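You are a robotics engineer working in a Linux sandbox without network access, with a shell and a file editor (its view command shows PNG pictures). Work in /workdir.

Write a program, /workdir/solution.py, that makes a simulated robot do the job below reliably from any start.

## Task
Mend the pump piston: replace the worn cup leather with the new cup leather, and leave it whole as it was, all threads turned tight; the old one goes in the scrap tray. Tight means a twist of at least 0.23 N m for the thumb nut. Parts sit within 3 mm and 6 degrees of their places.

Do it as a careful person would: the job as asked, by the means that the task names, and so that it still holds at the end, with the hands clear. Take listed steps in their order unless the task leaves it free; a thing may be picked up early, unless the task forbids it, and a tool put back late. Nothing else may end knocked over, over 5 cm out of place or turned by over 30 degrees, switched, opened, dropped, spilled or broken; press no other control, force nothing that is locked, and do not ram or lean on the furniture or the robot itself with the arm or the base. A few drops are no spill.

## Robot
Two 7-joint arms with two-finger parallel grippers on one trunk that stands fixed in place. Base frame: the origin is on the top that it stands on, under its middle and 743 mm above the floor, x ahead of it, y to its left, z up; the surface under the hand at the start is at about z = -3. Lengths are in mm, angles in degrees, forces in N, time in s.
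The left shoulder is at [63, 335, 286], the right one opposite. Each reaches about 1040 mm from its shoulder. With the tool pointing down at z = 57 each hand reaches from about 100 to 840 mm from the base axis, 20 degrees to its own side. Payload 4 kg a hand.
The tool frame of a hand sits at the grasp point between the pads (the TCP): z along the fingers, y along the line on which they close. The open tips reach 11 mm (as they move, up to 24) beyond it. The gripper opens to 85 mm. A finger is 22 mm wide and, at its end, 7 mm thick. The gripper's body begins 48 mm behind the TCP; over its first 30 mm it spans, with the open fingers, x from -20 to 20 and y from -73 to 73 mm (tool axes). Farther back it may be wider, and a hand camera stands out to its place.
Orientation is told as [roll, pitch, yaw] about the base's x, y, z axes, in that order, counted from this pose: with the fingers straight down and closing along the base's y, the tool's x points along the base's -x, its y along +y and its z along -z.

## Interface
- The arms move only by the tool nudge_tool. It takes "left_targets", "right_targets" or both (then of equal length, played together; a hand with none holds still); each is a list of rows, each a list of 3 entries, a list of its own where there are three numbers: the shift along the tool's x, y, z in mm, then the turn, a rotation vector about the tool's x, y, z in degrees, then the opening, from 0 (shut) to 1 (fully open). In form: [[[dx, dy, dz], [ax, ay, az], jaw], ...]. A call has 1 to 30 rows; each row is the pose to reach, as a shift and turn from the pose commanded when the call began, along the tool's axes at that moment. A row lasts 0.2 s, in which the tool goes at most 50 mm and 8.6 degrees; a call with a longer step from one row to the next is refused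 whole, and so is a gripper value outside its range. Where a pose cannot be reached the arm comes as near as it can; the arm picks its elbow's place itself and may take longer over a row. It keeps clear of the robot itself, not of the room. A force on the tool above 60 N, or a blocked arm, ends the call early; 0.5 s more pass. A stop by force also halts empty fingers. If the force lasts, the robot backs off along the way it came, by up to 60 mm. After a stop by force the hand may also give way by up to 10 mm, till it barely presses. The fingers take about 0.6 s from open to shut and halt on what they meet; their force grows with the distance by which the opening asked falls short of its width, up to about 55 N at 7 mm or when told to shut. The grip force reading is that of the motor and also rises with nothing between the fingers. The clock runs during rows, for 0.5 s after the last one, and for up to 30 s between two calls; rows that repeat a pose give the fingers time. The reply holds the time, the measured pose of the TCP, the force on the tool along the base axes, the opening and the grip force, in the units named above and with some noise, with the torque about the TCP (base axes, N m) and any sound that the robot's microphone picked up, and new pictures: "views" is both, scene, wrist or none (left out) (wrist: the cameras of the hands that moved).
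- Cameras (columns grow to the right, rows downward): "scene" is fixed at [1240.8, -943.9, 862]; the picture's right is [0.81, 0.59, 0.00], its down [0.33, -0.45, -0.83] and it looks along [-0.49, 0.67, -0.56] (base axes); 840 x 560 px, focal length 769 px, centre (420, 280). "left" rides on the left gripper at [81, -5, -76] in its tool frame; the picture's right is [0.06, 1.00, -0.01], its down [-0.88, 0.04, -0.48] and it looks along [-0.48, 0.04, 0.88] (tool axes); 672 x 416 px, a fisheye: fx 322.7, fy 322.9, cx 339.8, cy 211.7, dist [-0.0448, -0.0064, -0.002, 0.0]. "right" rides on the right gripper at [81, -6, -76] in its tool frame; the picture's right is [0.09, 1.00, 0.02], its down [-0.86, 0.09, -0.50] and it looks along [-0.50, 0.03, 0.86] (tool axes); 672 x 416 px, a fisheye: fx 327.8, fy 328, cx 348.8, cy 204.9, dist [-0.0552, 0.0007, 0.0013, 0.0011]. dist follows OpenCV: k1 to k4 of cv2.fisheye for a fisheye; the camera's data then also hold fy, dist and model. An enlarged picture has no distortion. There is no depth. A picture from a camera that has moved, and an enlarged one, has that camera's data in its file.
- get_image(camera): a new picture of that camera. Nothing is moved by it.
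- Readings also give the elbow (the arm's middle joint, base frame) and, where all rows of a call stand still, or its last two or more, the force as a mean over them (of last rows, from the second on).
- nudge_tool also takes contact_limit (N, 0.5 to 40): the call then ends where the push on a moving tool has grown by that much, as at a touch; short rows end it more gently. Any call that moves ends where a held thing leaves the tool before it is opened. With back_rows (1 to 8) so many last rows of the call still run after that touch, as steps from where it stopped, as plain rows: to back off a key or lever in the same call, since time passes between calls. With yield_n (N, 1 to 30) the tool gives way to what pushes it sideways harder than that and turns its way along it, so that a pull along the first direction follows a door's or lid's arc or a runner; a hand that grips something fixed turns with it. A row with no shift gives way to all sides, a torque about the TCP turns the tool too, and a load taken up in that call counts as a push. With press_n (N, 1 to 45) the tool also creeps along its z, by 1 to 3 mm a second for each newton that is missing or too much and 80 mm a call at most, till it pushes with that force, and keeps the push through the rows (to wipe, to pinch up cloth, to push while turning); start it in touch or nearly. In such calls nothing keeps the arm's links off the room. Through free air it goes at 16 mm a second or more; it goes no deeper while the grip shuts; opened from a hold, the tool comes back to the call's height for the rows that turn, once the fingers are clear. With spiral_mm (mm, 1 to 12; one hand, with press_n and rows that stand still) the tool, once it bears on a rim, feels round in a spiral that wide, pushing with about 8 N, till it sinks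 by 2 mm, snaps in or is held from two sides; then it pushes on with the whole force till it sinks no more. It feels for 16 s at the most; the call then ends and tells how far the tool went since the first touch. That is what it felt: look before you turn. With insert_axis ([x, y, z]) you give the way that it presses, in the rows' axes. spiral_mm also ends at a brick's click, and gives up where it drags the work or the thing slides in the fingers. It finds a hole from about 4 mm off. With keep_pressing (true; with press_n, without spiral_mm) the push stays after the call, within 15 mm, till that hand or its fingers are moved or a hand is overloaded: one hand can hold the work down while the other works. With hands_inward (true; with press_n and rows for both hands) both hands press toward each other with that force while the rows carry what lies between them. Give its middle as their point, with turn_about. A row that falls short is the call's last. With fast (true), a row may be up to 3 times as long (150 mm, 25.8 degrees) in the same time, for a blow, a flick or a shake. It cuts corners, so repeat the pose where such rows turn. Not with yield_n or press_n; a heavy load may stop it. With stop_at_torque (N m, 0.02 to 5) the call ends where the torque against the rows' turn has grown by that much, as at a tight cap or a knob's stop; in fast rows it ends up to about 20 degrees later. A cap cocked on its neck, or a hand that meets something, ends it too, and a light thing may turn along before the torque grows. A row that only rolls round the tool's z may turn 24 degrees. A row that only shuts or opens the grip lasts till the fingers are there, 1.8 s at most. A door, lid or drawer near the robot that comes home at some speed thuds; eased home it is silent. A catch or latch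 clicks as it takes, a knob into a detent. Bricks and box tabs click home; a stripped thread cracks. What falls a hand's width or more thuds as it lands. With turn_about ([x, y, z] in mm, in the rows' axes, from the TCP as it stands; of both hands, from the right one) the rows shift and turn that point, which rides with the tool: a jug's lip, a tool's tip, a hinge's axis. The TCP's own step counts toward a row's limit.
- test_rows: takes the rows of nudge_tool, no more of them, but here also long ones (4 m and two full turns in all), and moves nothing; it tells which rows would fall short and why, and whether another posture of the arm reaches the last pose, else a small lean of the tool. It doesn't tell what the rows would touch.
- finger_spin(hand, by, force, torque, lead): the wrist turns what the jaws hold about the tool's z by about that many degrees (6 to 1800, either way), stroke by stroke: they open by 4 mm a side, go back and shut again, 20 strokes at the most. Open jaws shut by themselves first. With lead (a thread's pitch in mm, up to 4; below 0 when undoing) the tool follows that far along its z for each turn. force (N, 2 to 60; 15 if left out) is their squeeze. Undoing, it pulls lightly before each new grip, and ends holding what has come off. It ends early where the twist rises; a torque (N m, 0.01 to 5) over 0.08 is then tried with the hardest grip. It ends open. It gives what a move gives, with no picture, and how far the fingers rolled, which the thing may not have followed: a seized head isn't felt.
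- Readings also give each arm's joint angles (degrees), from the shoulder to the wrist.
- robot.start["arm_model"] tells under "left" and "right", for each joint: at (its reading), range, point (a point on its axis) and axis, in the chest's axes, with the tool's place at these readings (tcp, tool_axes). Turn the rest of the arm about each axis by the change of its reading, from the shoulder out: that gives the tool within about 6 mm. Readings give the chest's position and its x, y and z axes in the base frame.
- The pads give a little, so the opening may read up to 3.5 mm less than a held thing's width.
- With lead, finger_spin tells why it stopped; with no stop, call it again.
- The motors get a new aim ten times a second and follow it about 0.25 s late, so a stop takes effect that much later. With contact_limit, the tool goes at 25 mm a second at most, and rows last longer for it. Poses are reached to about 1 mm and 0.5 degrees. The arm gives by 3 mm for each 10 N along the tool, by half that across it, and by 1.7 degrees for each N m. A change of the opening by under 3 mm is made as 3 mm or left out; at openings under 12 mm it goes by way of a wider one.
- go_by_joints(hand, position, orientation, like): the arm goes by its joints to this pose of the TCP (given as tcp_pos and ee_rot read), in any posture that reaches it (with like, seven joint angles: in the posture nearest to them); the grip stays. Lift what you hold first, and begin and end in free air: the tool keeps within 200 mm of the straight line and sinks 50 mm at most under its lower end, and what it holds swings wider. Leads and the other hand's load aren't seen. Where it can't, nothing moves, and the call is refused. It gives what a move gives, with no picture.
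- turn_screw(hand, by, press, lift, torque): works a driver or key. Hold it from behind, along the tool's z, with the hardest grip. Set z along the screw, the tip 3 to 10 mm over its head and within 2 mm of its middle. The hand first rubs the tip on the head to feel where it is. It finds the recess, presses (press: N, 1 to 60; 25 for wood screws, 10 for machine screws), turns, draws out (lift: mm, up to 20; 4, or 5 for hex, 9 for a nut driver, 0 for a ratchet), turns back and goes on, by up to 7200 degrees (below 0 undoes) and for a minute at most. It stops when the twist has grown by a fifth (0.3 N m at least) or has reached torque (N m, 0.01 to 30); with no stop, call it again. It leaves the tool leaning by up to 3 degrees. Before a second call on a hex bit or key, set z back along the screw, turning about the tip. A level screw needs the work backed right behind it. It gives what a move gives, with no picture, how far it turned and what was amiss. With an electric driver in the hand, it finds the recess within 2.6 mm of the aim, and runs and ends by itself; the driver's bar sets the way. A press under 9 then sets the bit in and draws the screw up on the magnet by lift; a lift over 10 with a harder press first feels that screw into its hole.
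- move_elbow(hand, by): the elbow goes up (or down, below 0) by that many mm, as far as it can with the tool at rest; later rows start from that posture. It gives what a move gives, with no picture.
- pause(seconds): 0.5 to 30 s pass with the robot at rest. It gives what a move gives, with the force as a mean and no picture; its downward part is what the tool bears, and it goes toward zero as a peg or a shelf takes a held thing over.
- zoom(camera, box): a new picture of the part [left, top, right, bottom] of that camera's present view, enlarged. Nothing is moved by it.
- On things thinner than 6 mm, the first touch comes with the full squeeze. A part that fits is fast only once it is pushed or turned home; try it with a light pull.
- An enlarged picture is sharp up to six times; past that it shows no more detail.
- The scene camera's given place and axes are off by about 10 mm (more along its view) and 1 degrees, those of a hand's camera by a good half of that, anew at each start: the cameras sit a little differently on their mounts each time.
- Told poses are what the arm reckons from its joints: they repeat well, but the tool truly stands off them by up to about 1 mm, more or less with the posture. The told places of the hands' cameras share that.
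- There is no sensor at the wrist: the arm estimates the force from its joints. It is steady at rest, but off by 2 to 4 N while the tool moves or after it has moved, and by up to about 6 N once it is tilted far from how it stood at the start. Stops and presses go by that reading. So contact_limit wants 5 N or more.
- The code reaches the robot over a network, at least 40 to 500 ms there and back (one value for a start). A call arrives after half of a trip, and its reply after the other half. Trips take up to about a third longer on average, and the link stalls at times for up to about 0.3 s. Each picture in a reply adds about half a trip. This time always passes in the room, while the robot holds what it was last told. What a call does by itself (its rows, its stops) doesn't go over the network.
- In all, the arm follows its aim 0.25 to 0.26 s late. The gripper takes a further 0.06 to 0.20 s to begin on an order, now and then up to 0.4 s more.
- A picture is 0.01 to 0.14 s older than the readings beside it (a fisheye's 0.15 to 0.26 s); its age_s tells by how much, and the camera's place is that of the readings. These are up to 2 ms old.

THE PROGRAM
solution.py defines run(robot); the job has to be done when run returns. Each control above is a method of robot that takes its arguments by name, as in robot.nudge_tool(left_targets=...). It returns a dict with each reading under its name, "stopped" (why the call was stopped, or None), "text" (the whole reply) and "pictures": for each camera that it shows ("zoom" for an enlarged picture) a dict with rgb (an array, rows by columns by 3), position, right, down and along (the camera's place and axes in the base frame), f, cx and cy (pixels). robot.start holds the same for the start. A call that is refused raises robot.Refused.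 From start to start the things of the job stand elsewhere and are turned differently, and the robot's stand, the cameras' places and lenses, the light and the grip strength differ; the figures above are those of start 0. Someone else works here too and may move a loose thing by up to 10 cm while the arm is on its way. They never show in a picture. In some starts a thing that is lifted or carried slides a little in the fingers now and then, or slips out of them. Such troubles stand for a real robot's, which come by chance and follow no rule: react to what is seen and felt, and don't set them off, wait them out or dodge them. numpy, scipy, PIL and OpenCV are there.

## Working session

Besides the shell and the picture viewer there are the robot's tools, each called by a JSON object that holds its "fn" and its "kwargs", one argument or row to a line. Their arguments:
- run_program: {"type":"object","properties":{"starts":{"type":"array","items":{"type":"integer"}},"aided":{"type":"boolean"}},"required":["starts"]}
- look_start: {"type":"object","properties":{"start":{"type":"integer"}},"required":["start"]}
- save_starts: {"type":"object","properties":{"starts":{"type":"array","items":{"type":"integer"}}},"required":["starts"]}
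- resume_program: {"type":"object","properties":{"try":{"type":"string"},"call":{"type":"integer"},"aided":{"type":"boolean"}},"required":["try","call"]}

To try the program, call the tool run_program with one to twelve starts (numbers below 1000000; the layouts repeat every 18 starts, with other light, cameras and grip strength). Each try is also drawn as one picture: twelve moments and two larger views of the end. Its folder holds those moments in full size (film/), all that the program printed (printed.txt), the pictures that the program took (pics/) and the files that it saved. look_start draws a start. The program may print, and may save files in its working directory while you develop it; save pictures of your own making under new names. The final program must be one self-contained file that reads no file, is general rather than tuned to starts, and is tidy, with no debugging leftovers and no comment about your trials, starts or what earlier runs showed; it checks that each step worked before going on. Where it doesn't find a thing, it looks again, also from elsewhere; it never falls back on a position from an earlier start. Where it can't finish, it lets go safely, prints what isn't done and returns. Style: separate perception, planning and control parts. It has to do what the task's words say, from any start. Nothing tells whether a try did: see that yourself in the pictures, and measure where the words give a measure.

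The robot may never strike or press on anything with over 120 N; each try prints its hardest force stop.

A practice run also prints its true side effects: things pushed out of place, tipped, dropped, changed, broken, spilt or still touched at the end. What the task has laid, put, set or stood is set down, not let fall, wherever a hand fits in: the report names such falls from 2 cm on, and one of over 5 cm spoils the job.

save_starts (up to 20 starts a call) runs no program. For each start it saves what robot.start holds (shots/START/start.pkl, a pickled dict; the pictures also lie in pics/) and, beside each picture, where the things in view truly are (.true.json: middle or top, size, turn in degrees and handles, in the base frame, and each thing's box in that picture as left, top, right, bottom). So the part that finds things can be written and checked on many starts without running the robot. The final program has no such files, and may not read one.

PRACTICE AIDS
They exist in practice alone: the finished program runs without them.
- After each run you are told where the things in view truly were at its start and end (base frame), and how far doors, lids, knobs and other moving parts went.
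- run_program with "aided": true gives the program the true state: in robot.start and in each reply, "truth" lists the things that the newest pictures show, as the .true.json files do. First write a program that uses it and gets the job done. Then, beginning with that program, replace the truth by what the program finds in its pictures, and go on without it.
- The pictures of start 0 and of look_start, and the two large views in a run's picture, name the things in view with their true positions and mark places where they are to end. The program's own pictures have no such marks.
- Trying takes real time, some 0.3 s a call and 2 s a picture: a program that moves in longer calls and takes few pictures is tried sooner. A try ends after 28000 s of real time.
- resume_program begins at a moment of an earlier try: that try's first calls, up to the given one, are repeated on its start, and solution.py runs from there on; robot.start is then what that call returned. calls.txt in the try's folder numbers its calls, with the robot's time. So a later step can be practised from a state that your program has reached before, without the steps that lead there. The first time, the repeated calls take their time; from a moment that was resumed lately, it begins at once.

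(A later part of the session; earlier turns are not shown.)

View /workdir/pics/m0.png

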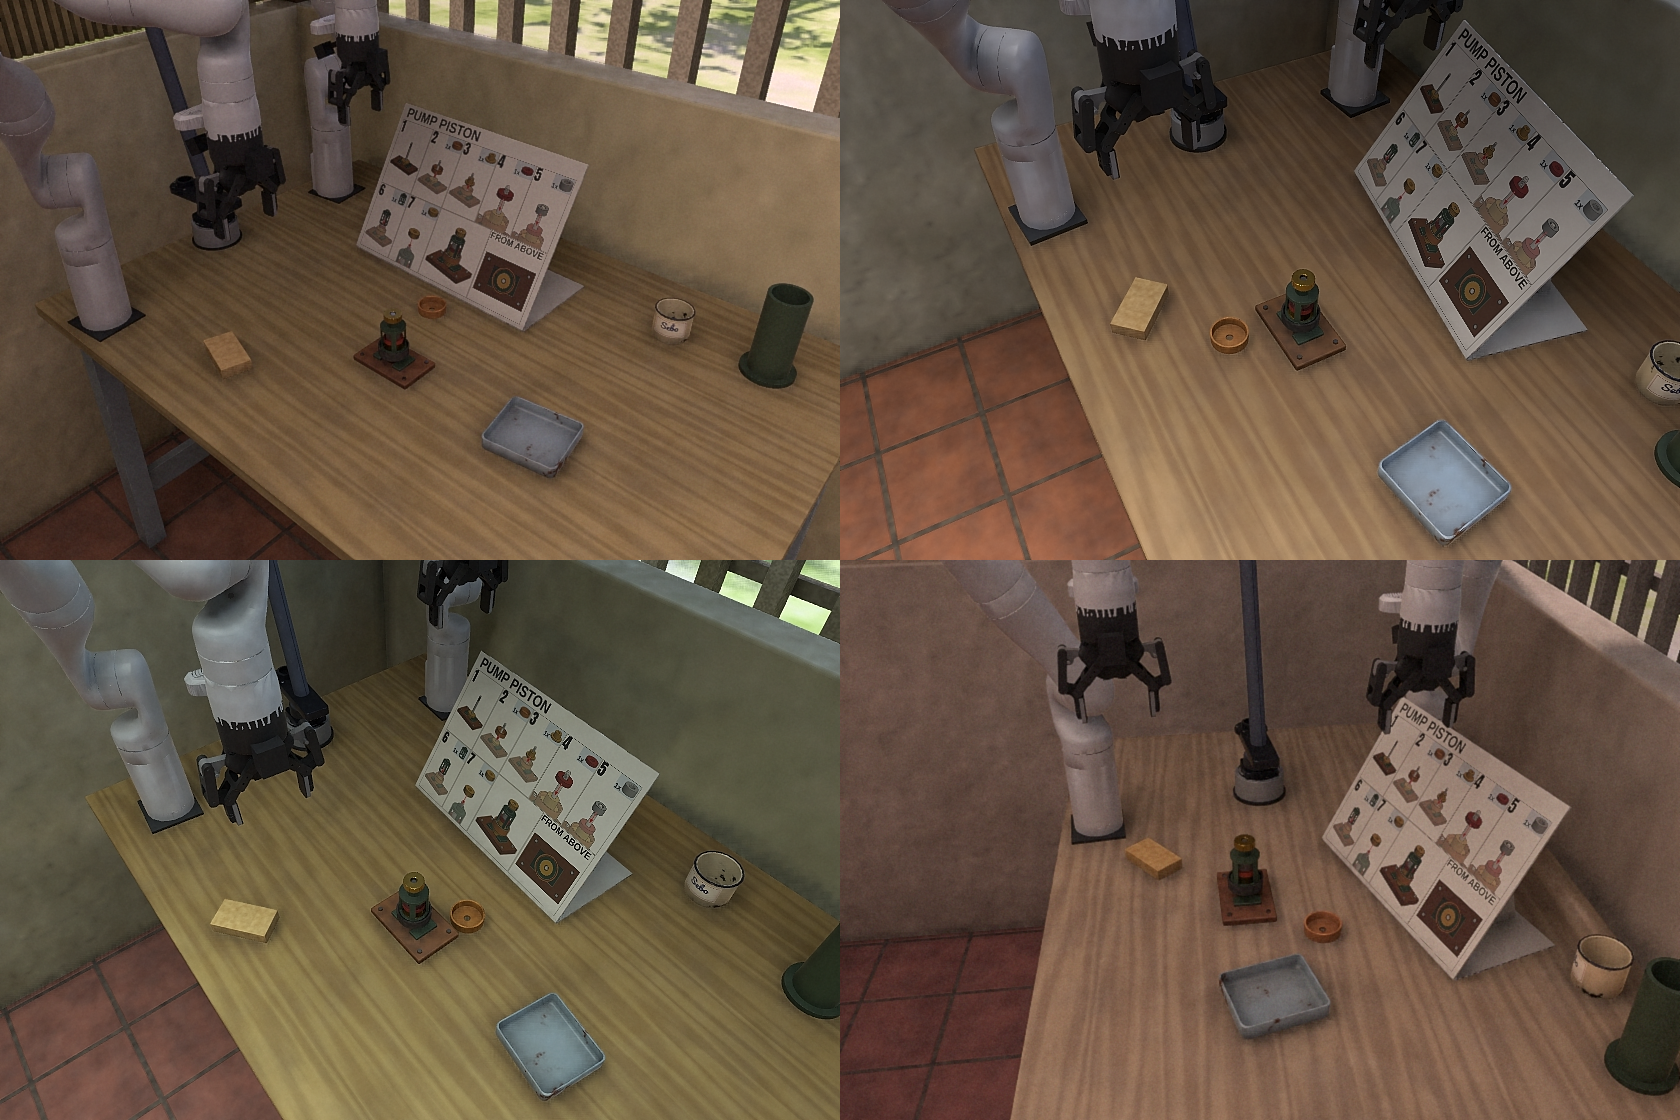

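View /workdir/pics/m3.png

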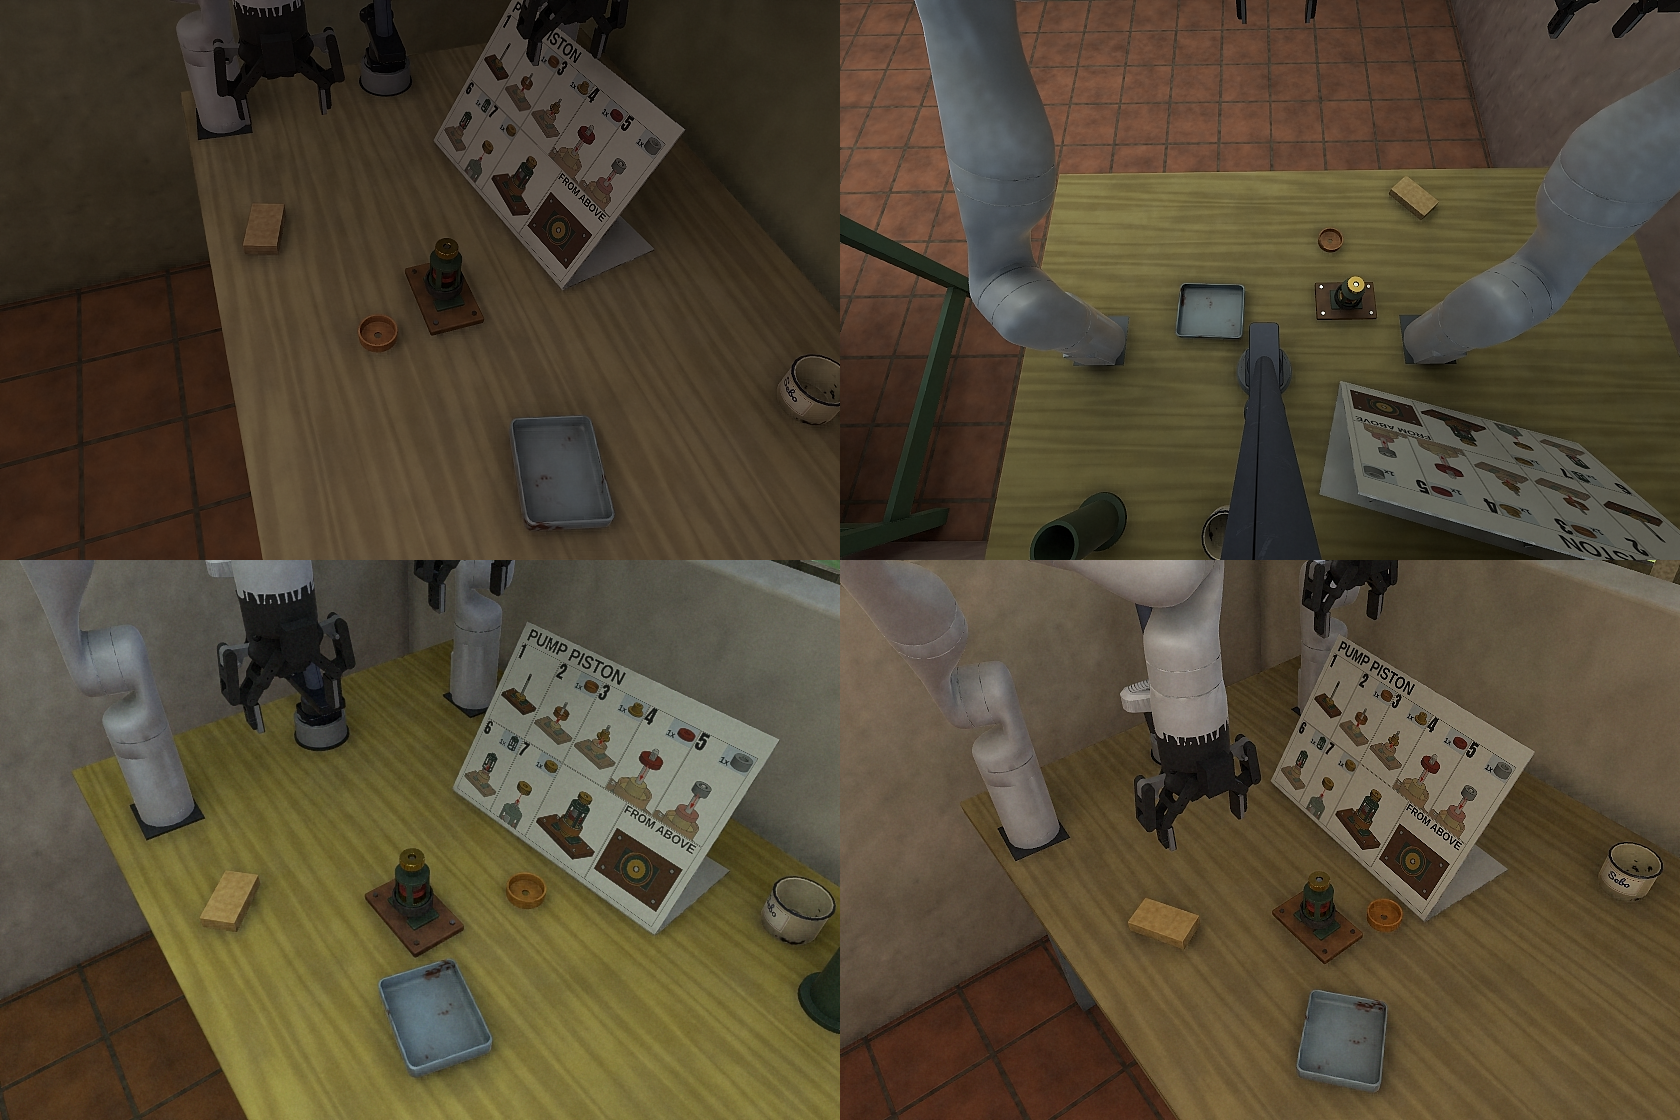

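View /workdir/pics/m4.png

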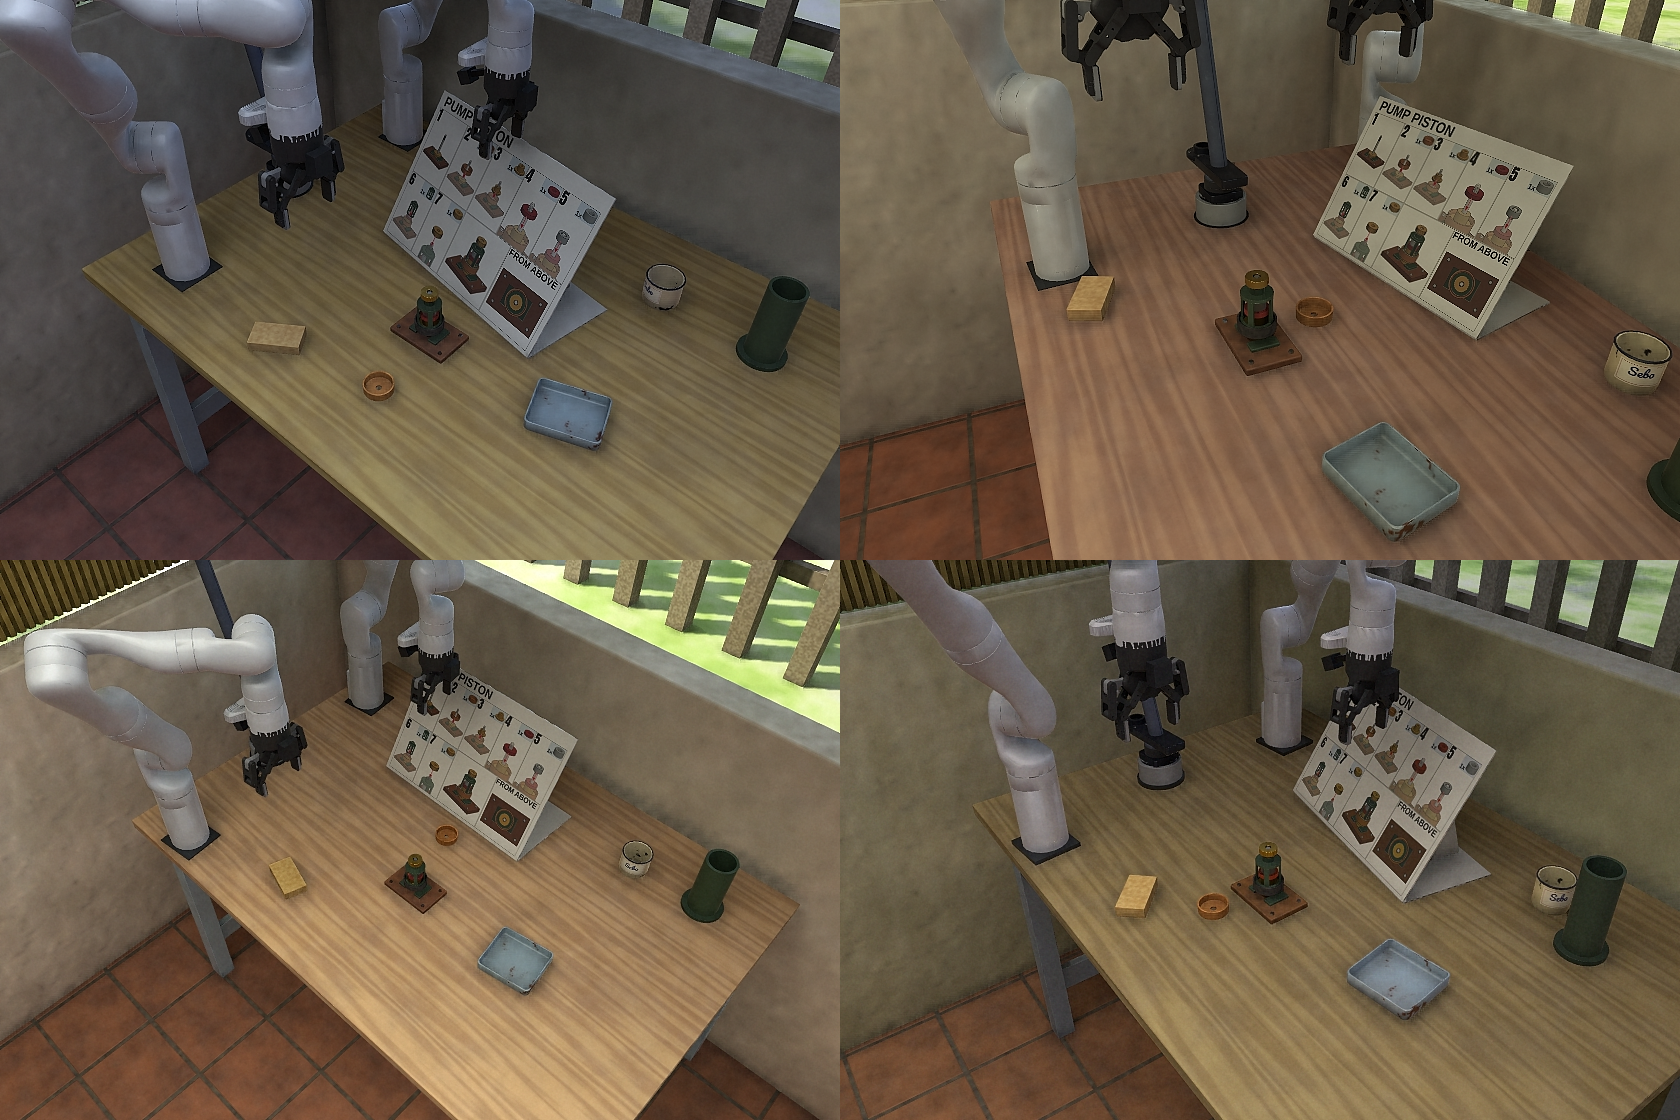

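```bash
cd /workdir; cat > solution.py <<'EOF'
import numpy as np, json
from scipy.spatial.transform import Rotation as Rot
D=np.diag([-1.,1,-1])
def rot(rpy): return Rot.from_euler('xyz',rpy,degrees=True).as_matrix()@D
def run(robot):
    s=robot.start
    print(s['truth'])
    T={t['name']:t for t in s['truth']}
    cam=s['pictures']['scene']
    def proj(c,p):
        d=np.array(p)-c['position']; z=d@c['along']
        return c['cx']+c['f']*(d@c['right'])/z, c['cy']+c['f']*(d@c['down'])/z
    r=robot.zoom(camera='scene',box=[356,103,589,332]); print(r['text'])
    u,v=proj(cam,T['valve cage']['centre'])
    r=robot.zoom(camera='scene',box=[u-50,v-40,u+50,v+50]); print({k:(v if k!='rgb' else v.shape) for k,v in r['pictures']['zoom'].items()}, r.keys())
    st={'p':np.array(s['right_tcp_pos']),'R':rot(s['right_ee_rot'])}
    def go(p,rpy,views='wrist'):
        R=rot(rpy); d=st['R'].T@(np.array(p)-st['p']); a=Rot.from_matrix(st['R'].T@R).as_rotvec(degrees=True)
        n=int(max(np.linalg.norm(d)/30,np.linalg.norm(a)/8))+1
        rows=[[(d*(i+1)/n).tolist(),(a*(i+1)/n).tolist(),1] for i in range(n)]
        rows+=rows[-1:]*2
        r=robot.nudge_tool(right_targets=rows,views=views)
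        st['p']=np.array(p);st['R']=R
        print(p,rpy,r['text'])
        return r
    c=np.array(T['thumb nut']['centre'])
    go(c+[0,0,100],[0,0,0])
    go(c+[0,0,40],[0,0,0])
    r=robot.zoom(camera='right',box=[260,100,460,300]);print({k:(v if k!='rgb' else v.shape) for k,v in r['pictures']['zoom'].items()})
    go(c+[-70,0,40],[0,-30,0])
    go(c+[-60,0,-10],[0,-35,0],'both')
    r=robot.zoom(camera='right',box=[200,30,520,400]);print({k:(v if k!='rgb' else v.shape) for k,v in r['pictures']['zoom'].items()})
    go(c+[-70,0,100],[0,0,0])
    go([500,-50,230],[0,-35,85],'both')
    r=robot.zoom(camera='right',box=[100,30,350,300])
    r=robot.zoom(camera='right',box=[330,30,580,300])
EOF
```

```text
(no output)
```

{"fn": "run_program", "kwargs": {
  "starts": [0],
  "aided": true
}}

```text
start 0: the program ran to its end; ended at 19 s after 12 calls; force stops 0; side effects: none; picture: runs/002_start0/film.png
truly, at the start (base frame, mm): new cup leather middle [551.0, 51.0, 5.0], turned -109.0 degrees; brass follower middle [589.0, -119.0, 39.0], turned -5.0 degrees; valve rubber middle [589.0, -119.0, 54.0], turned -5.0 degrees; valve weight middle [589.0, -119.0, 64.0], turned -5.0 degrees; valve cage middle [589.0, -119.0, 62.0], turned -5.0 degrees; thumb nut middle [589.0, -119.0, 99.0], turned -5.0 degrees; worn cup leather middle [589.0, -119.0, 32.0], turned -5.0 degrees; scrap tray top [878.0, -144.0, 0.0], turned 3.0 degrees; pump piston leaflet middle [517.0, 223.0, 139.0], turned -7.0 degrees; firebrick middle [342.0, -280.0, 8.0], turned -23.0 degrees
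truly, at the end (base frame, mm): new cup leather middle [551.0, 51.0, 5.0], turned -109.0 degrees; brass follower middle [589.0, -119.0, 39.0], turned -5.0 degrees; valve rubber middle [589.0, -119.0, 54.0], turned -5.0 degrees; valve weight middle [589.0, -119.0, 64.0], turned -5.0 degrees; valve cage middle [589.0, -119.0, 62.0], turned -5.0 degrees; thumb nut middle [589.0, -119.0, 99.0], turned -5.0 degrees; worn cup leather middle [589.0, -119.0, 32.0], turned -5.0 degrees; scrap tray top [878.0, -144.0, 0.0], turned 3.0 degrees; pump piston leaflet middle [517.0, 223.0, 139.0], turned -7.0 degrees; firebrick middle [342.0, -280.0, 8.0], turned -23.0 degrees; scrap tray middle [878.0, -144.0, 8.0], turned 3.0 degrees
left_elbow: [134.9, 294.1, 698.0]
right_tcp_pos: [528.3, -118.7, 89.2]
right_ee_rot: [-0.1, -34.7, -0.2]
right_force: [-1.4, -1.2, 2.6]
right_mean force: [-1.26, -1.16, 2.47]
right_wrist_torque: [0.26, -0.03, 0.06]
right_width: 85.1
right_grip_force: 0.2
right_joint angles: [14.7, 38.7, -29.7, 121.6, 103.1, 37.7, 50.6]
right_elbow: [314.1, -269.9, 616.0]
right joints allow a turn about the tool's z of: [230.0, -200.0]
chest position: [0.2, -0.0, 285.8]
chest axes: [[1.0, 0.0, 0.0], [0.0, 1.0, 0.0], [0.0, 0.0, 1.0]]
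{'position': array([ 417.7, -124. ,  103.7]), 'right': array([-0.0588,  0.9959, -0.069 ]), 'down': array([0.4202, 0.0874, 0.9032]), 'along': array([ 0.9056,  0.0241, -0.4236]), 'f': 447.5, 'cx': 309.7, 'cy': 310.6, 'age_s': 0.18, 'rgb': (672, 672, 3)}
[ 519. -119.  199.] [0, 0, 0] clock: 13.8
left_tcp_pos: [366.2, 85.5, 346.7]
left_ee_rot: [0.0, 0.0, 0.0]
left_force: [0.1, 0.0, -0.1]
left_mean force: [-0.02, -0.01, 0.0]
left_wrist_torque: [0.01, 0.01, 0.0]
left_width: 85.1
left_grip_force: 0.0
left_joint angles: [29.2, 11.6, -11.6, 86.4, 2.3, 82.3, 139.1]
left_elbow: [134.9, 294.1, 698.0]
right_tcp_pos: [518.6, -119.3, 199.4]
right_ee_rot: [-0.1, 0.0, -0.1]
right_force: [-0.9, -1.4, 0.9]
right_mean force: [-1.16, -1.26, 1.46]
right_wrist_torque: [0.22, -0.32, -0.11]
right_width: 85.1
right_grip_force: 0.1
right_joint angles: [-6.3, 44.5, -58.4, 82.3, 38.4, 74.5, 125.0]
right_elbow: [348.1, -370.0, 589.9]
right joints allow a turn about the tool's z of: [360.0, -70.0]
chest position: [0.2, -0.0, 285.8]
chest axes: [[1.0, 0.0, 0.0], [0.0, 1.0, 0.0], [0.0, 0.0, 1.0]]
[500, -50, 230] [0, -35, 85] clock: 17.7
left_tcp_pos: [366.2, 85.5, 346.8]
left_ee_rot: [0.0, 0.0, 0.0]
left_force: [0.1, 0.0, 0.0]
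left_wrist_torque: [0.0, 0.0, 0.0]
left_width: 85.1
left_grip_force: 0.0
left_joint angles: [29.1, 11.5, -11.6, 86.5, 2.3, 82.3, 139.1]
left_elbow: [134.9, 294.1, 698.0]
right_tcp_pos: [501.0, -53.4, 228.6]
right_ee_rot: [1.7, -33.6, 79.7]
right_force: [-1.1, 0.1, 1.1]
right_wrist_torque: [-0.1, -0.13, 0.09]
right_width: 85.1
right_grip_force: 0.0
right_joint angles: [-14.4, 92.9, -132.6, 99.4, 86.9, 98.9, 175.3]
right_elbow: [463.0, -450.0, 270.0]
right hand out of reach, approached as far as the arm can: row 12 (row 12: joint 7 at its end (1 is at the shoulder); short by 4.0 mm and 5.0 degrees)
right joints allow a turn about the tool's z of: [360.0, 0.0]
chest position: [0.2, -0.0, 285.8]
chest axes: [[1.0, 0.0, 0.0], [0.0, 1.0, 0.0], [0.0, 0.0, 1.0]]
```

```bash
cd /workdir; ls runs runs/002_start0 runs/002_start0/pics; cat runs/002_start0/calls.txt; grep -v '^left\|^chest' runs/002_start0/printed.txt | cut -c1-900 | sed -n 2,30p
cat > mont.py <<'EOF'
import sys
from PIL import Image
out=sys.argv[1]; cols=int(sys.argv[2]); W=int(sys.argv[3]); fs=sys.argv[4:]
ims=[Image.open(f).convert('RGB') for f in fs]
ims=[i.resize((W,int(i.height*W/i.width)),Image.LANCZOS) for i in ims]
H=max(i.height for i in ims)
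rows=(len(ims)+cols-1)//cols
im=Image.new('RGB',(cols*W,rows*H))
for k,i in enumerate(ims): im.paste(i,((k%cols)*W,(k//cols)*H))
im.save(out)
EOF
python3 mont.py pics/a.png 3 640 runs/002_start0/pics/*zoom*.png
```

```text
runs:
002_start0

runs/002_start0:
calls.txt
film
film.png
pics
printed.txt
solution.py

runs/002_start0/pics:
000_left.json
000_left.png
000_right.json
000_right.png
000_scene.json
000_scene.png
001_zoom.json
001_zoom.png
002_zoom.json
002_zoom.png
003_right.json
003_right.png
004_right.json
004_right.png
006_zoom.json
006_zoom.png
007_right.json
007_right.png
008_right.json
008_right.png
008_scene.json
008_scene.png
009_zoom.json
009_zoom.png
010_right.json
010_right.png
011_right.json
011_right.png
011_scene.json
011_scene.png
012_zoom.json
012_zoom.png
013_zoom.json
013_zoom.png
1 0.2 s zoom
2 0.6 s zoom
3 3.7 s nudge_tool
4 5.7 s nudge_tool
5 6.1 s zoom
6 8.4 s nudge_tool
7 10.3 s nudge_tool
8 10.9 s zoom
9 13.8 s nudge_tool
10 17.7 s nudge_tool
11 18.2 s zoom
12 18.7 s zoom
2.45 times; it has an f, cx and cy of its own
{'position': array([1240.8, -943.9,  862. ]), 'right': array([0.8089, 0.588 , 0.    ]), 'down': array([ 0.3271, -0.45  , -0.8309]), 'along': array([-0.4886,  0.6721, -0.5564]), 'f': 4786.7, 'cx': 573.1, 'cy': -42.9, 'age_s': 0.026, 'rgb': (560, 840, 3)} dict_keys(['stopped', 'text', '6.22 times; it has an f, cx and cy of its own', 'truth', 'pictures'])
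[ 589. -119.  199.] [0, 0, 0] clock: 3.7
right_tcp_pos: [589.2, -119.2, 198.7]
right_ee_rot: [0.0, 0.0, 0.0]
right_force: [-0.7, -0.9, 0.7]
right_mean force: [-0.43, -0.39, 0.79]
right_wrist_torque: [0.06, -0.29, 0.09]
right_width: 85.1
right_grip_force: 0.0
right_joint angles: [-3.8, 52.8, -60.0, 66.9, 44.1, 82.5, 130.3]
right_elbow: [389.9, -360.1, 545.0]
right joints allow a turn about the tool's z of: [360.0, -50.0]
[ 589. -119.  139.] [0, 0, 0] clock: 5.7
right_tcp_pos: [588.8, -119.0, 139.3]
right_ee_rot: [0.0, 0.0, 0.0]
right_force: [0.1, -1.3, 1.6]
right_mean force: [0.01, -1.47, 1.09]
right_wrist_torque: [0.22, -0.16, 0.25]
right_width: 85.1
right_grip_force: 0.0
right_joint angles: [-4.5, 56.7, -58.9, 72.3, 47.6, 75.8, 127.2]
right_elbow: [407.1, -365.9, 521.0]
right joints allow a turn about the tool's z of: [360.0, -50.0]
{'position': array([ 505.8, -125.1,  214.3]), 'right': array([-0.091 ,  0.9957, -0.0186]), 'down': array([0.8593, 0.0879, 0.5037]), 'along': array([ 0.5032,  0.0299, -0.8637]), 'f': 1010.2, 'cx': 295.5, 'cy': 353.7, 'age_s': 0.198, 'rgb': (672, 672, 3)}
[ 519. -119.  139.] [0, -30, 0] clock: 8.4
right_tcp_pos: [519.0, -118.9, 139.1]
right_ee_rot: [0.0, -29.8, -0.1]
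right_force: [-1.9, -2.2, 2.5]
```

View /workdir/pics/a.png

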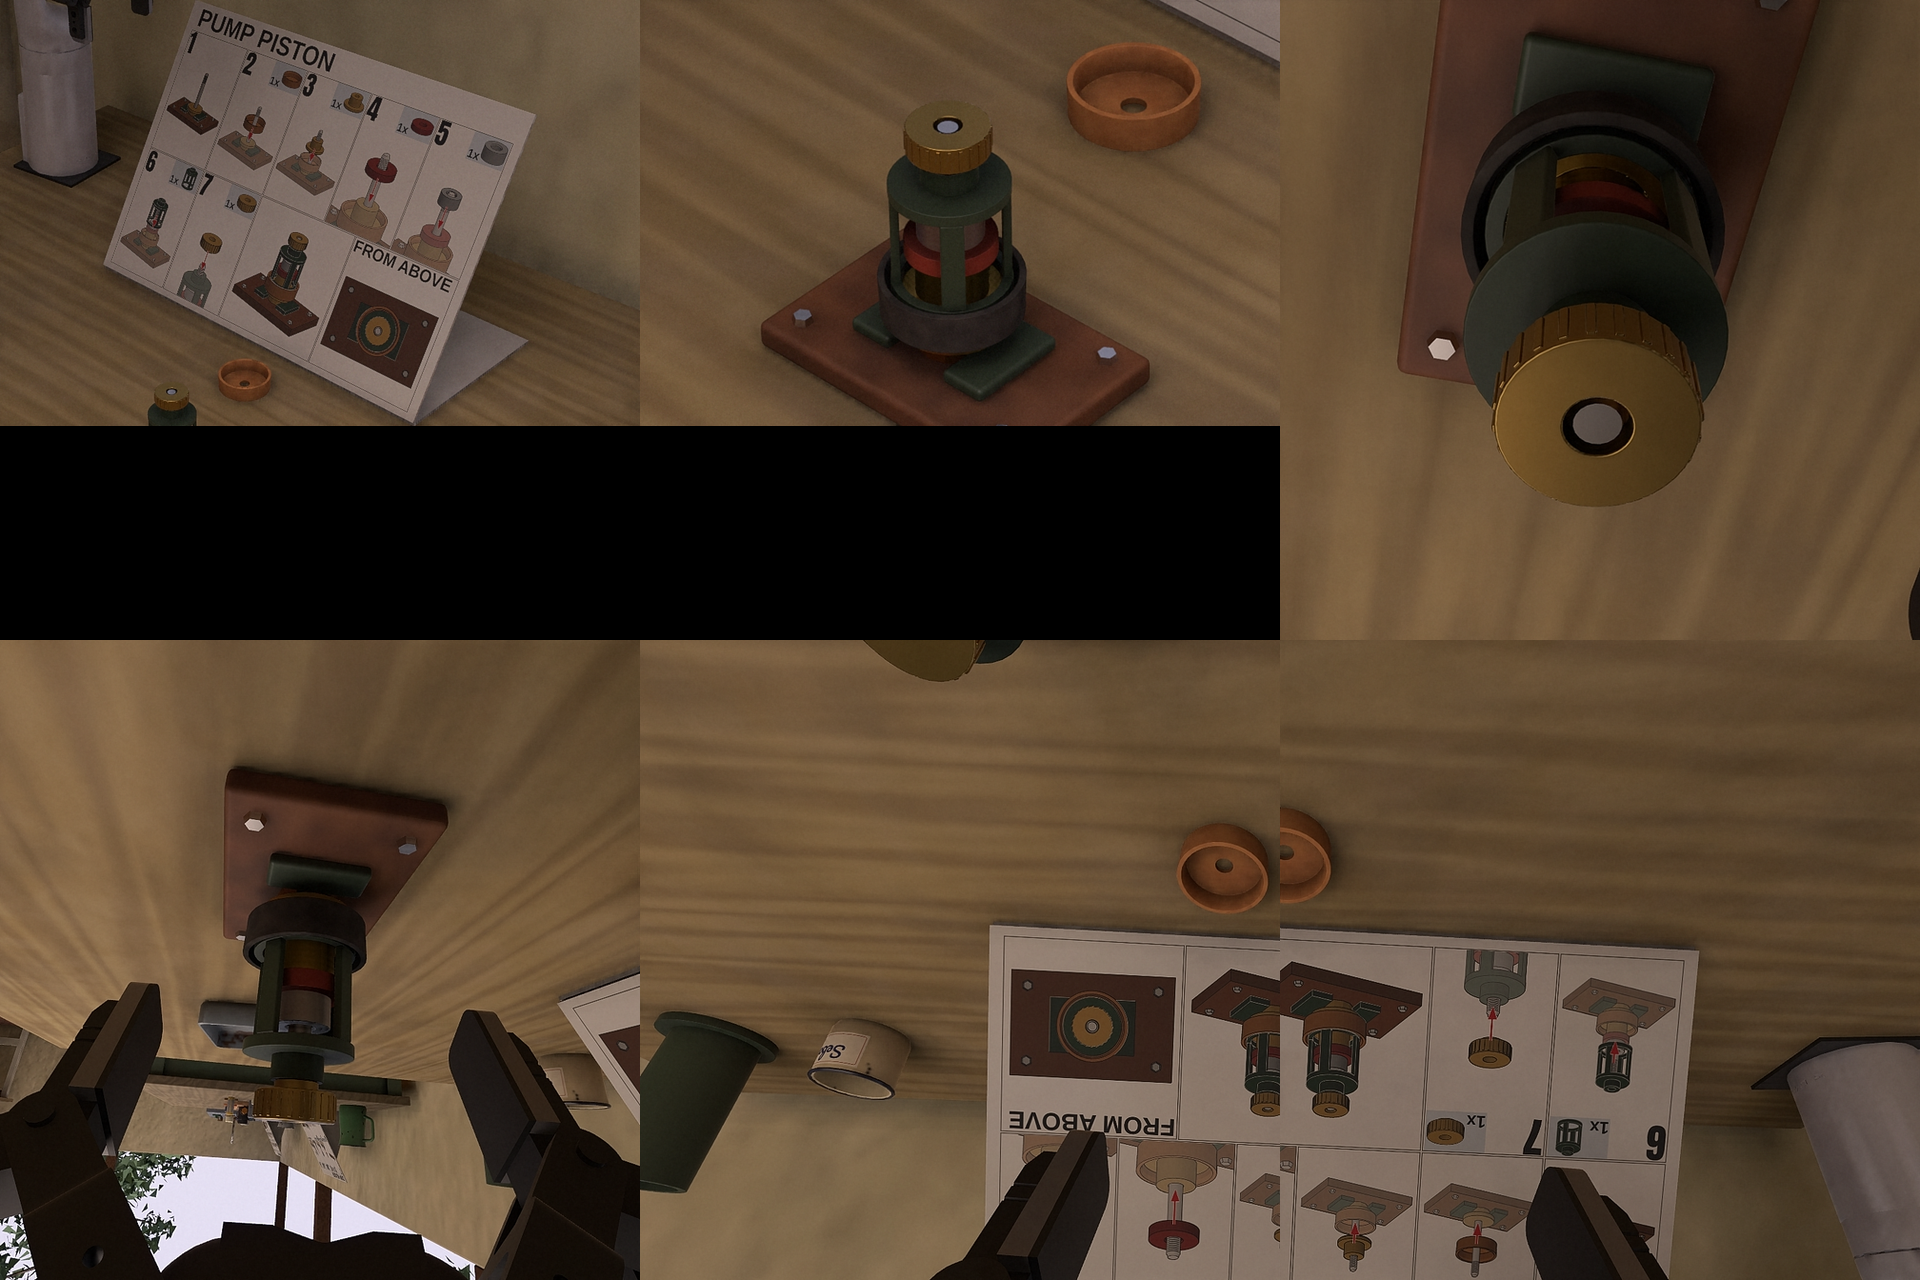

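```bash
cd /workdir; mkdir -p dev; cat > dev/base.py <<'EOF'
import numpy as np, json, pickle
from scipy.spatial.transform import Rotation as Rot
D=np.diag([-1.,1,-1])
np.set_printoptions(precision=2,suppress=True,linewidth=200)
def rot(rpy): return Rot.from_euler('xyz',rpy,degrees=True).as_matrix()@D
def ori(h,t=0):
    h,t=np.radians([h,t])
    z=np.array([np.sin(t)*np.cos(h),np.sin(t)*np.sin(h),-np.cos(t)]); x=np.array([np.cos(t)*np.cos(h),np.cos(t)*np.sin(h),np.sin(t)])
    return np.column_stack([x,np.cross(z,x),z])
def proj(c,p):
    d=np.array(p,float)-c['position']; q=np.array([d@c['right'],d@c['down'],d@c['along']])
    if c.get('model')=='fisheye':
        r=np.hypot(q[0],q[1]); th=np.arctan2(r,q[2]); k=c['dist']
        td=th*(1+k[0]*th**2+k[1]*th**4+k[2]*th**6+k[3]*th**8)
        return c['cx']+c['f']*td*q[0]/r, c['cy']+c['fy']*td*q[1]/r
    return c['cx']+c['f']*q[0]/q[2], c['cy']+c['f']*q[1]/q[2]
SKIP=('clock','chest','_tcp_pos','_ee_rot','_force','_mean force','_wrist_torque','_width','_grip_force','_joint angles','_elbow','joints allow')
class Arm:
    def __init__(s,robot,side):
        s.robot=robot; s.side=side; s.r=robot.start; s.jaw=min(1,s.r[side+'_width']/85); s.T={}
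        r=robot.get_image(camera=side); c=r['pictures'][side]; s.upd_truth(r)
        s.cam={k:v for k,v in c.items() if k!='rgb'}
        s.mount={k:s.R.T@(c[k]-(s.p if k=='position' else 0)) for k in ('position','right','down','along')}
        r=robot.get_image(camera='scene'); s.scene=r['pictures']['scene']; s.upd_truth(r)
    def upd_truth(s,r):
        for t in r.get('truth') or []: s.T[t['name']]=t
    @property
    def p(s): return np.array(s.r[s.side+'_tcp_pos'])
    @property
    def R(s): return rot(s.r[s.side+'_ee_rot'])
    def log(s,r,tag=''):
        s.r=r; g=lambda k:r.get(s.side+'_'+k); s.upd_truth(r)
        extra=[l for l in r['text'].split('\n') if not any(k in l.split(':')[0] for k in SKIP)]
        print(tag,r['clock'],g('tcp_pos'),g('ee_rot'),'F',g('mean force') or g('force'),'T',g('wrist_torque'),'w',g('width'),g('grip_force'),'j',np.round(g('joint angles')).astype(int).tolist(),r['stopped'] or '',extra or '')
        return r
    def go(s,p=None,R=None,jaw=None,step=30,tag='go',hold=0,**kw):
        p=s.p if p is None else np.array(p,float); R=s.R if R is None else R
        if jaw is not None: s.jaw=min(1,max(0,jaw/85))
        d=s.R.T@(p-s.p); a=Rot.from_matrix(s.R.T@R).as_rotvec(degrees=True)
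        n=int(max(np.linalg.norm(d)/step,np.linalg.norm(a)/8))+1
        rows=[[(d*(i+1)/n).tolist(),(a*(i+1)/n).tolist(),s.jaw] for i in range(n)]
        rows+=rows[-1:]*hold
        return s.log(s.robot.nudge_tool(**{s.side+'_targets':rows},**kw),tag)
    def grip(s,w):
        s.jaw=min(1,max(0,w/85))
        return s.log(s.robot.nudge_tool(**{s.side+'_targets':[[[0,0,0],[0,0,0],s.jaw]]*2}),'grip %.1f'%w)
    def zoom(s,p,rad):
        c=dict(s.cam); c.update({k:s.R@v+(s.p if k=='position' else 0) for k,v in s.mount.items()})
        u,v=proj(c,p); h=c['f']*rad/np.linalg.norm(np.array(p)-c['position'])
        r=s.robot.zoom(camera=s.side,box=[max(0,u-h),max(0,v-h),min(672,u+h),min(416,v+h)]); s.upd_truth(r); return r
    def szoom(s,p,rad):
        c=s.scene; u,v=proj(c,p); h=c['f']*rad/np.linalg.norm(np.array(p)-c['position'])
        r=s.robot.zoom(camera='scene',box=[max(0,u-h),max(0,v-h),min(840,u+h),min(560,v+h)]); s.upd_truth(r); return r
EOF
cat > dev/e1.py <<'EOF'
def run(robot):
    a=Arm(robot,'right'); T=a.T
    c=np.array(T['thumb nut']['centre']); ax=lambda z:np.array([c[0],c[1],z])
    z0=T['new cup leather']['foot_top_z'][0]
    a.go([459,-291,300],ori(90)); a.go(ax(200),ori(0))
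    a.go(ax(c[2]+14),jaw=50); a.go(ax(c[2]+14),ori(0))
    a.szoom(c,80)
    for i in range(4):
        r=a.log(robot.finger_spin(hand='right',by=-1800,force=40,lead=-2),'spin')
        a.szoom(c,80); print(T['thumb nut'])
        if r['right_grip_force']>5: break
EOF
cat dev/base.py dev/e1.py > solution.py
```

```text
(no output)
```

{"fn": "run_program", "kwargs": {
  "starts": [0],
  "aided": true
}}

```text
start 0: the program ran to its end; ended at 267 s after 15 calls; force stops 0; side effects: piston nut is still touched; picture: runs/003_start0/film.png
truly, at the start (base frame, mm): new cup leather middle [551.0, 51.0, 5.0], turned -109.0 degrees; brass follower middle [589.0, -119.0, 39.0], turned -5.0 degrees; valve rubber middle [589.0, -119.0, 54.0], turned -5.0 degrees; valve weight middle [589.0, -119.0, 64.0], turned -5.0 degrees; valve cage middle [589.0, -119.0, 62.0], turned -5.0 degrees; thumb nut middle [589.0, -119.0, 99.0], turned -5.0 degrees; worn cup leather middle [589.0, -119.0, 32.0], turned -5.0 degrees; scrap tray top [878.0, -144.0, 0.0], turned 3.0 degrees; pump piston leaflet middle [517.0, 223.0, 139.0], turned -7.0 degrees; firebrick middle [342.0, -280.0, 8.0], turned -23.0 degrees
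truly, at the end (base frame, mm): new cup leather middle [551.0, 51.0, 5.0], turned -109.0 degrees; brass follower middle [589.0, -119.0, 39.0], turned -5.0 degrees; valve rubber middle [589.0, -119.0, 54.0], turned -5.0 degrees; valve weight middle [589.0, -119.0, 64.0], turned -5.0 degrees; valve cage middle [589.0, -119.0, 62.0], turned -5.0 degrees; thumb nut middle [589.0, -119.0, 114.0], turned 15.0 degrees; worn cup leather middle [589.0, -119.0, 32.0], turned -5.0 degrees; scrap tray top [878.0, -144.0, 0.0], turned 3.0 degrees; scrap tray middle [878.0, -144.0, 8.0], turned 3.0 degrees; firebrick middle [342.0, -280.0, 8.0], turned -23.0 degrees; pump piston leaflet middle [517.0, 223.0, 139.0], turned -7.0 degrees
go 3.9 [458.9, -290.7, 300.1] [-0.3, 0.0, -90.3] F [-1.6, -0.1, 1.1] T [0.04, -0.28, -0.02] w 85.1 0.2 j [-32, 21, -52, 91, 17, 77, 67]  
go 7.1 [588.7, -118.8, 200.7] [0.0, -0.1, -179.6] F [-1.5, -1.1, 1.1] T [0.2, -0.35, 0.0] w 85.1 0.1 j [10, 42, -23, 67, 16, 73, -32]  
go 8.7 [589.3, -118.4, 113.0] [-0.1, 0.0, -179.9] F [-1.1, -1.7, 0.5] T [0.36, -0.26, -0.07] w 50.5 0.0 j [10, 48, -22, 75, 19, 61, -35]  
go 9.7 [589.7, -119.3, 112.9] [-0.1, 0.0, -179.9] F [-1.4, -2.2, 1.2] T [0.43, -0.29, -0.1] w 50.5 0.2 j [10, 48, -22, 75, 19, 61, -35]  
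spin 82.9 [588.8, -118.8, 116.7] [0.5, -0.6, 41.5] F [-0.41, -0.66, 1.75] T [0.05, -0.25, -0.06] w 45.5 0.1 j [-4, 57, -56, 74, 46, 71, 169]  ['fingers rolled: -761.0', 'strokes: 6']
{'name': 'thumb nut', 'centre': [589.0, -119.0, 102.0], 'size': [31.0, 31.0, 14.0], 'yaw': 27.0, 'tilt': 0, 'foot_top_z': [95.0, 109.0]}
spin 156.7 [589.0, -118.6, 120.3] [0.3, -0.1, 31.3] F [-0.14, -1.3, 1.18] T [0.17, -0.08, -0.01] w 44.6 0.1 j [-2, 54, -49, 74, 41, 70, 162]  ['fingers rolled: -710.0', 'strokes: 5']
{'name': 'thumb nut', 'centre': [589.0, -119.0, 105.0], 'size': [31.0, 31.0, 14.0], 'yaw': 16.0, 'tilt': 0, 'foot_top_z': [97.0, 112.0]}
spin 229.7 [588.4, -118.7, 124.7] [-0.4, 0.3, 30.9] F [0.0, -0.97, 1.7] T [0.14, -0.18, -0.17] w 44.6 0.1 j [-1, 54, -48, 73, 40, 70, 162]  ['fingers rolled: -720.0', 'strokes: 5']
{'name': 'thumb nut', 'centre': [589.0, -119.0, 107.0], 'size': [31.0, 31.0, 14.0], 'yaw': 15.0, 'tilt': 0, 'foot_top_z': [100.0, 115.0]}
spin 266.1 [588.8, -118.9, 131.3] [-0.2, 0.2, 30.7] F [-0.1, -0.2, 0.5] T [-0.03, -0.2, 0.02] w 29.7 54.6 j [-1, 53, -48, 73, 39, 71, 163] it has come off its thread and is still held ['fingers rolled: -360.0', 'strokes: 3', 'stopped: it has come off its thread and is still held']
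{'name': 'thumb nut', 'centre': [589.0, -119.0, 114.0], 'size': [31.0, 31.0, 14.0], 'yaw': 15.0, 'tilt': 1, 'foot_top_z': [107.0, 122.0]}
```

{"fn": "save_starts", "kwargs": {
  "starts": [31,49,67,85]
}}

```text
shots/31: start.pkl, pics/000_scene.true.json, pics/000_right.true.json, pics/000_left.true.json
shots/49: start.pkl, pics/000_scene.true.json, pics/000_right.true.json, pics/000_left.true.json
shots/67: start.pkl, pics/000_scene.true.json, pics/000_right.true.json, pics/000_left.true.json
shots/85: start.pkl, pics/000_scene.true.json, pics/000_right.true.json, pics/000_left.true.json
```

```bash
cd /workdir; cat > dev/e2.py <<'EOF'
def run(robot):
    a=Arm(robot,'right'); T=a.T; a.jaw=0
    c=np.array(T['thumb nut']['centre']); ax=lambda z:np.array([c[0],c[1],z])
    z0=-3
    spots={'thumb nut':(480,-220),'valve cage':(700,-260),'valve weight':(540,-280),'valve rubber':(600,-260),'brass follower':(470,-320)}
    def park(n,dz,w):
        s=spots[n]
        a.go([s[0],s[1],a.p[2]],ori(0))
        a.go([s[0],s[1],z0+dz+10],ori(0),hold=2); a.zoom(a.p-[0,0,15],45); print(T[n])
        a.go(a.p-[0,0,16],ori(0),step=1.5,contact_limit=6,tag='touch')
        a.grip(w+20); a.go(a.p+[0,0,40]); a.zoom([s[0],s[1],z0+dz-15],50); print(T[n])
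        a.go([s[0],s[1],170],ori(0)); a.go(ax(150),ori(0)); a.zoom(ax(70),60); a.szoom(ax(60),75)
    a.go(a.p+[0,0,30]); a.szoom(ax(100),75)
    park('thumb nut',24,31)
    for n,dz in (('valve cage',6),('valve weight',13),('valve rubber',15),('brass follower',13)):
        t=T[n]; w=t['size'][0] if n!='valve cage' else 25; f,top=t['foot_top_z']
        a.go(ax(140),ori(0),jaw=w+16 if n!='brass follower' else 38)
        a.go(ax(top+dz),ori(0),step=5,contact_limit=8)
        a.grip(0); a.szoom(ax(60),75)
        a.go(ax(top+dz+106-f+15),ori(0),step=8)
        park(n,top+dz-f,w)
    n='worn cup leather'; R=ori(0,40); g=ax(33)-R[:,2]*10
    a.go(g+[0,0,110],R,jaw=75); a.go(g+[0,0,110],R); a.zoom(ax(70),60)
    a.go(g,R,step=5,contact_limit=8); a.zoom(ax(40),60); a.grip(50); a.szoom(ax(60),75)
    a.go(g+[0,0,100],R,step=8); a.zoom(ax(133),40); print(T[n]); a.szoom(ax(60),75)
EOF
cat dev/base.py dev/e2.py > solution.py;  python3 -c "
import json,pickle
for s in (31,49,67,85):
    d=pickle.load(open(f'shots/{s}/start.pkl','rb'))
    print('---',s,d['left_tcp_pos'],d['right_tcp_pos'],d['pictures']['scene']['position'],d['pictures']['scene']['f'], [(t['name'],t.get('centre',t.get('top'))) for t in json.load(open(f'shots/{s}/pics/000_scene.true.json'))['things'] if t['name'] in('thumb nut','scrap tray')])
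"
```

```text
--- 31 [459.7, -17.5, 367.4] [397.4, -432.8, 382.9] [ 617.7 -217.2 1419.1] 769.3 [('thumb nut', [144.0, -171.0, 103.0]), ('scrap tray', [122.0, 109.0, 4.0])]
--- 49 [459.0, -21.2, 372.9] [422.5, -498.7, 365.6] [ 174.1 -983.8  660.3] 699.9 [('thumb nut', [144.0, -171.0, 103.0]), ('scrap tray', [122.0, 109.0, 4.0])]
--- 67 [543.1, -12.8, 293.4] [445.8, -512.3, 338.0] [-96.6 -12.9 788.3] 360.2 [('thumb nut', [144.0, -171.0, 103.0]), ('scrap tray', [122.0, 109.0, 4.0])]
--- 85 [454.8, -67.2, 384.7] [483.6, -571.9, 306.4] [876.8 618.6 892.7] 769.3 [('thumb nut', [144.0, -171.0, 103.0]), ('scrap tray', [122.0, 109.0, 4.0])]
```

{"fn": "resume_program", "kwargs": {
  "try": "003_start0",
  "call": 14,
  "aided": true
}}

```text
start 0: the program crashed; ended at 311 s after 49 calls; force stops 0; side effects: none; picture: runs/005_start0/film.png
truly, at the start (base frame, mm): new cup leather middle [551.0, 51.0, 5.0], turned -109.0 degrees; brass follower middle [589.0, -119.0, 39.0], turned -5.0 degrees; valve rubber middle [589.0, -119.0, 54.0], turned -5.0 degrees; valve weight middle [589.0, -119.0, 64.0], turned -5.0 degrees; valve cage middle [589.0, -119.0, 62.0], turned -5.0 degrees; thumb nut middle [589.0, -119.0, 99.0], turned -5.0 degrees; worn cup leather middle [589.0, -119.0, 32.0], turned -5.0 degrees; scrap tray top [878.0, -144.0, 0.0], turned 3.0 degrees; pump piston leaflet middle [517.0, 223.0, 139.0], turned -7.0 degrees; firebrick middle [342.0, -280.0, 8.0], turned -23.0 degrees
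truly, at the end (base frame, mm): new cup leather middle [551.0, 51.0, 5.0], turned -109.0 degrees; brass follower middle [589.0, -119.0, 39.0], turned -5.0 degrees; valve rubber middle [589.0, -119.0, 54.0], turned -5.0 degrees; valve weight middle [589.0, -119.0, 64.0], turned -5.0 degrees; valve cage middle [589.0, -119.0, 62.0], turned -5.0 degrees; thumb nut middle [558.0, -149.0, 23.0], turned 159.0 degrees; worn cup leather middle [589.0, -119.0, 32.0], turned -5.0 degrees; scrap tray top [878.0, -144.0, 0.0], turned 3.0 degrees; firebrick middle [342.0, -280.0, 8.0], turned -23.0 degrees; pump piston leaflet middle [517.0, 223.0, 139.0], turned -7.0 degrees; scrap tray middle [878.0, -144.0, 8.0], turned 3.0 degrees
w 0.0 41.5 j [-10, 80, -116, 80, 85, 117, 175]  ['right hand out of reach, approached as far as the arm can: row 1 (row 1: joint 6, 7 at its end (1 is at the shoulder); short by 1.0 mm and 8.0 degrees)']
grip 45.0 304.9 [546.6, -147.8, 205.0] [-1.1, -0.4, 68.7] F [-1.27, -1.32, 0.96] T [0.34, -0.35, 0.04] w 45.2 0.1 j [-10, 80, -116, 80, 85, 117, 175]  
go 306.1 [544.7, -146.8, 224.0] [-1.1, -0.4, 68.3] F [-0.7, -0.3, 1.0] T [0.01, -0.32, -0.18] w 45.2 0.0 j [-9, 78, -117, 78, 84, 118, 175]  ['right hand out of reach, approached as far as the arm can: row 2 (row 2: joint 6, 7 at its end (1 is at the shoulder); short by 21.0 mm and 0.0 degrees)']
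{'name': 'valve weight', 'centre': [589.0, -119.0, 64.0], 'size': [25.0, 25.0, 12.0], 'yaw': -5.0, 'tilt': 0, 'foot_top_z': [58.0, 70.0]}
go 307.5 [543.9, -147.4, 223.8] [-1.1, -0.4, 68.8] F [-1.1, -0.1, 1.6] T [0.03, -0.31, -0.16] w 45.2 0.1 j [-9, 78, -117, 78, 84, 118, 176]  ['right hand out of reach, approached as far as the arm can: row 1 (row 1: joint 6, 7 at its end (1 is at the shoulder); short by 10.0 mm and 8.0 degrees)']
go 308.5 [542.8, -147.4, 222.8] [-1.1, -0.4, 68.8] F [-0.2, -0.3, 1.0] T [0.12, -0.16, -0.1] w 45.2 0.0 j [-9, 78, -117, 79, 84, 118, 175]  ['right hand out of reach, approached as far as the arm can: row 1 (row 1: joint 6, 7 at its end (1 is at the shoulder); short by 6.0 mm and 8.0 degrees)']
go 310.8 [541.9, -146.4, 222.9] [-1.3, -0.8, 69.3] F [-1.0, -0.6, 1.3] T [0.14, -0.3, -0.13] w 51.2 0.0 j [-10, 78, -117, 79, 84, 118, 175]  ['right hand out of reach, approached as far as the arm can: row 1 (row 1: joint 6, 7 at its end (1 is at the shoulder); short by 7.0 mm and 8.0 degrees)']
Traceback (most recent call last):
  File "solution.py", line 71, in run
    a.go(ax(top+dz),ori(0),step=5,contact_limit=8)
    ~~~~^^^^^^^^^^^^^^^^^^^^^^^^^^^^^^^^^^^^^^^^^^
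  File "solution.py", line 43, in go
    return s.log(s.robot.nudge_tool(**{s.side+'_targets':rows},**kw),tag)
                 ~~~~~~~~~~~~~~~~~~^^^^^^^^^^^^^^^^^^^^^^^^^^^^^^^^^
Refused: the rows must be a list of 1 to 30 entries
```

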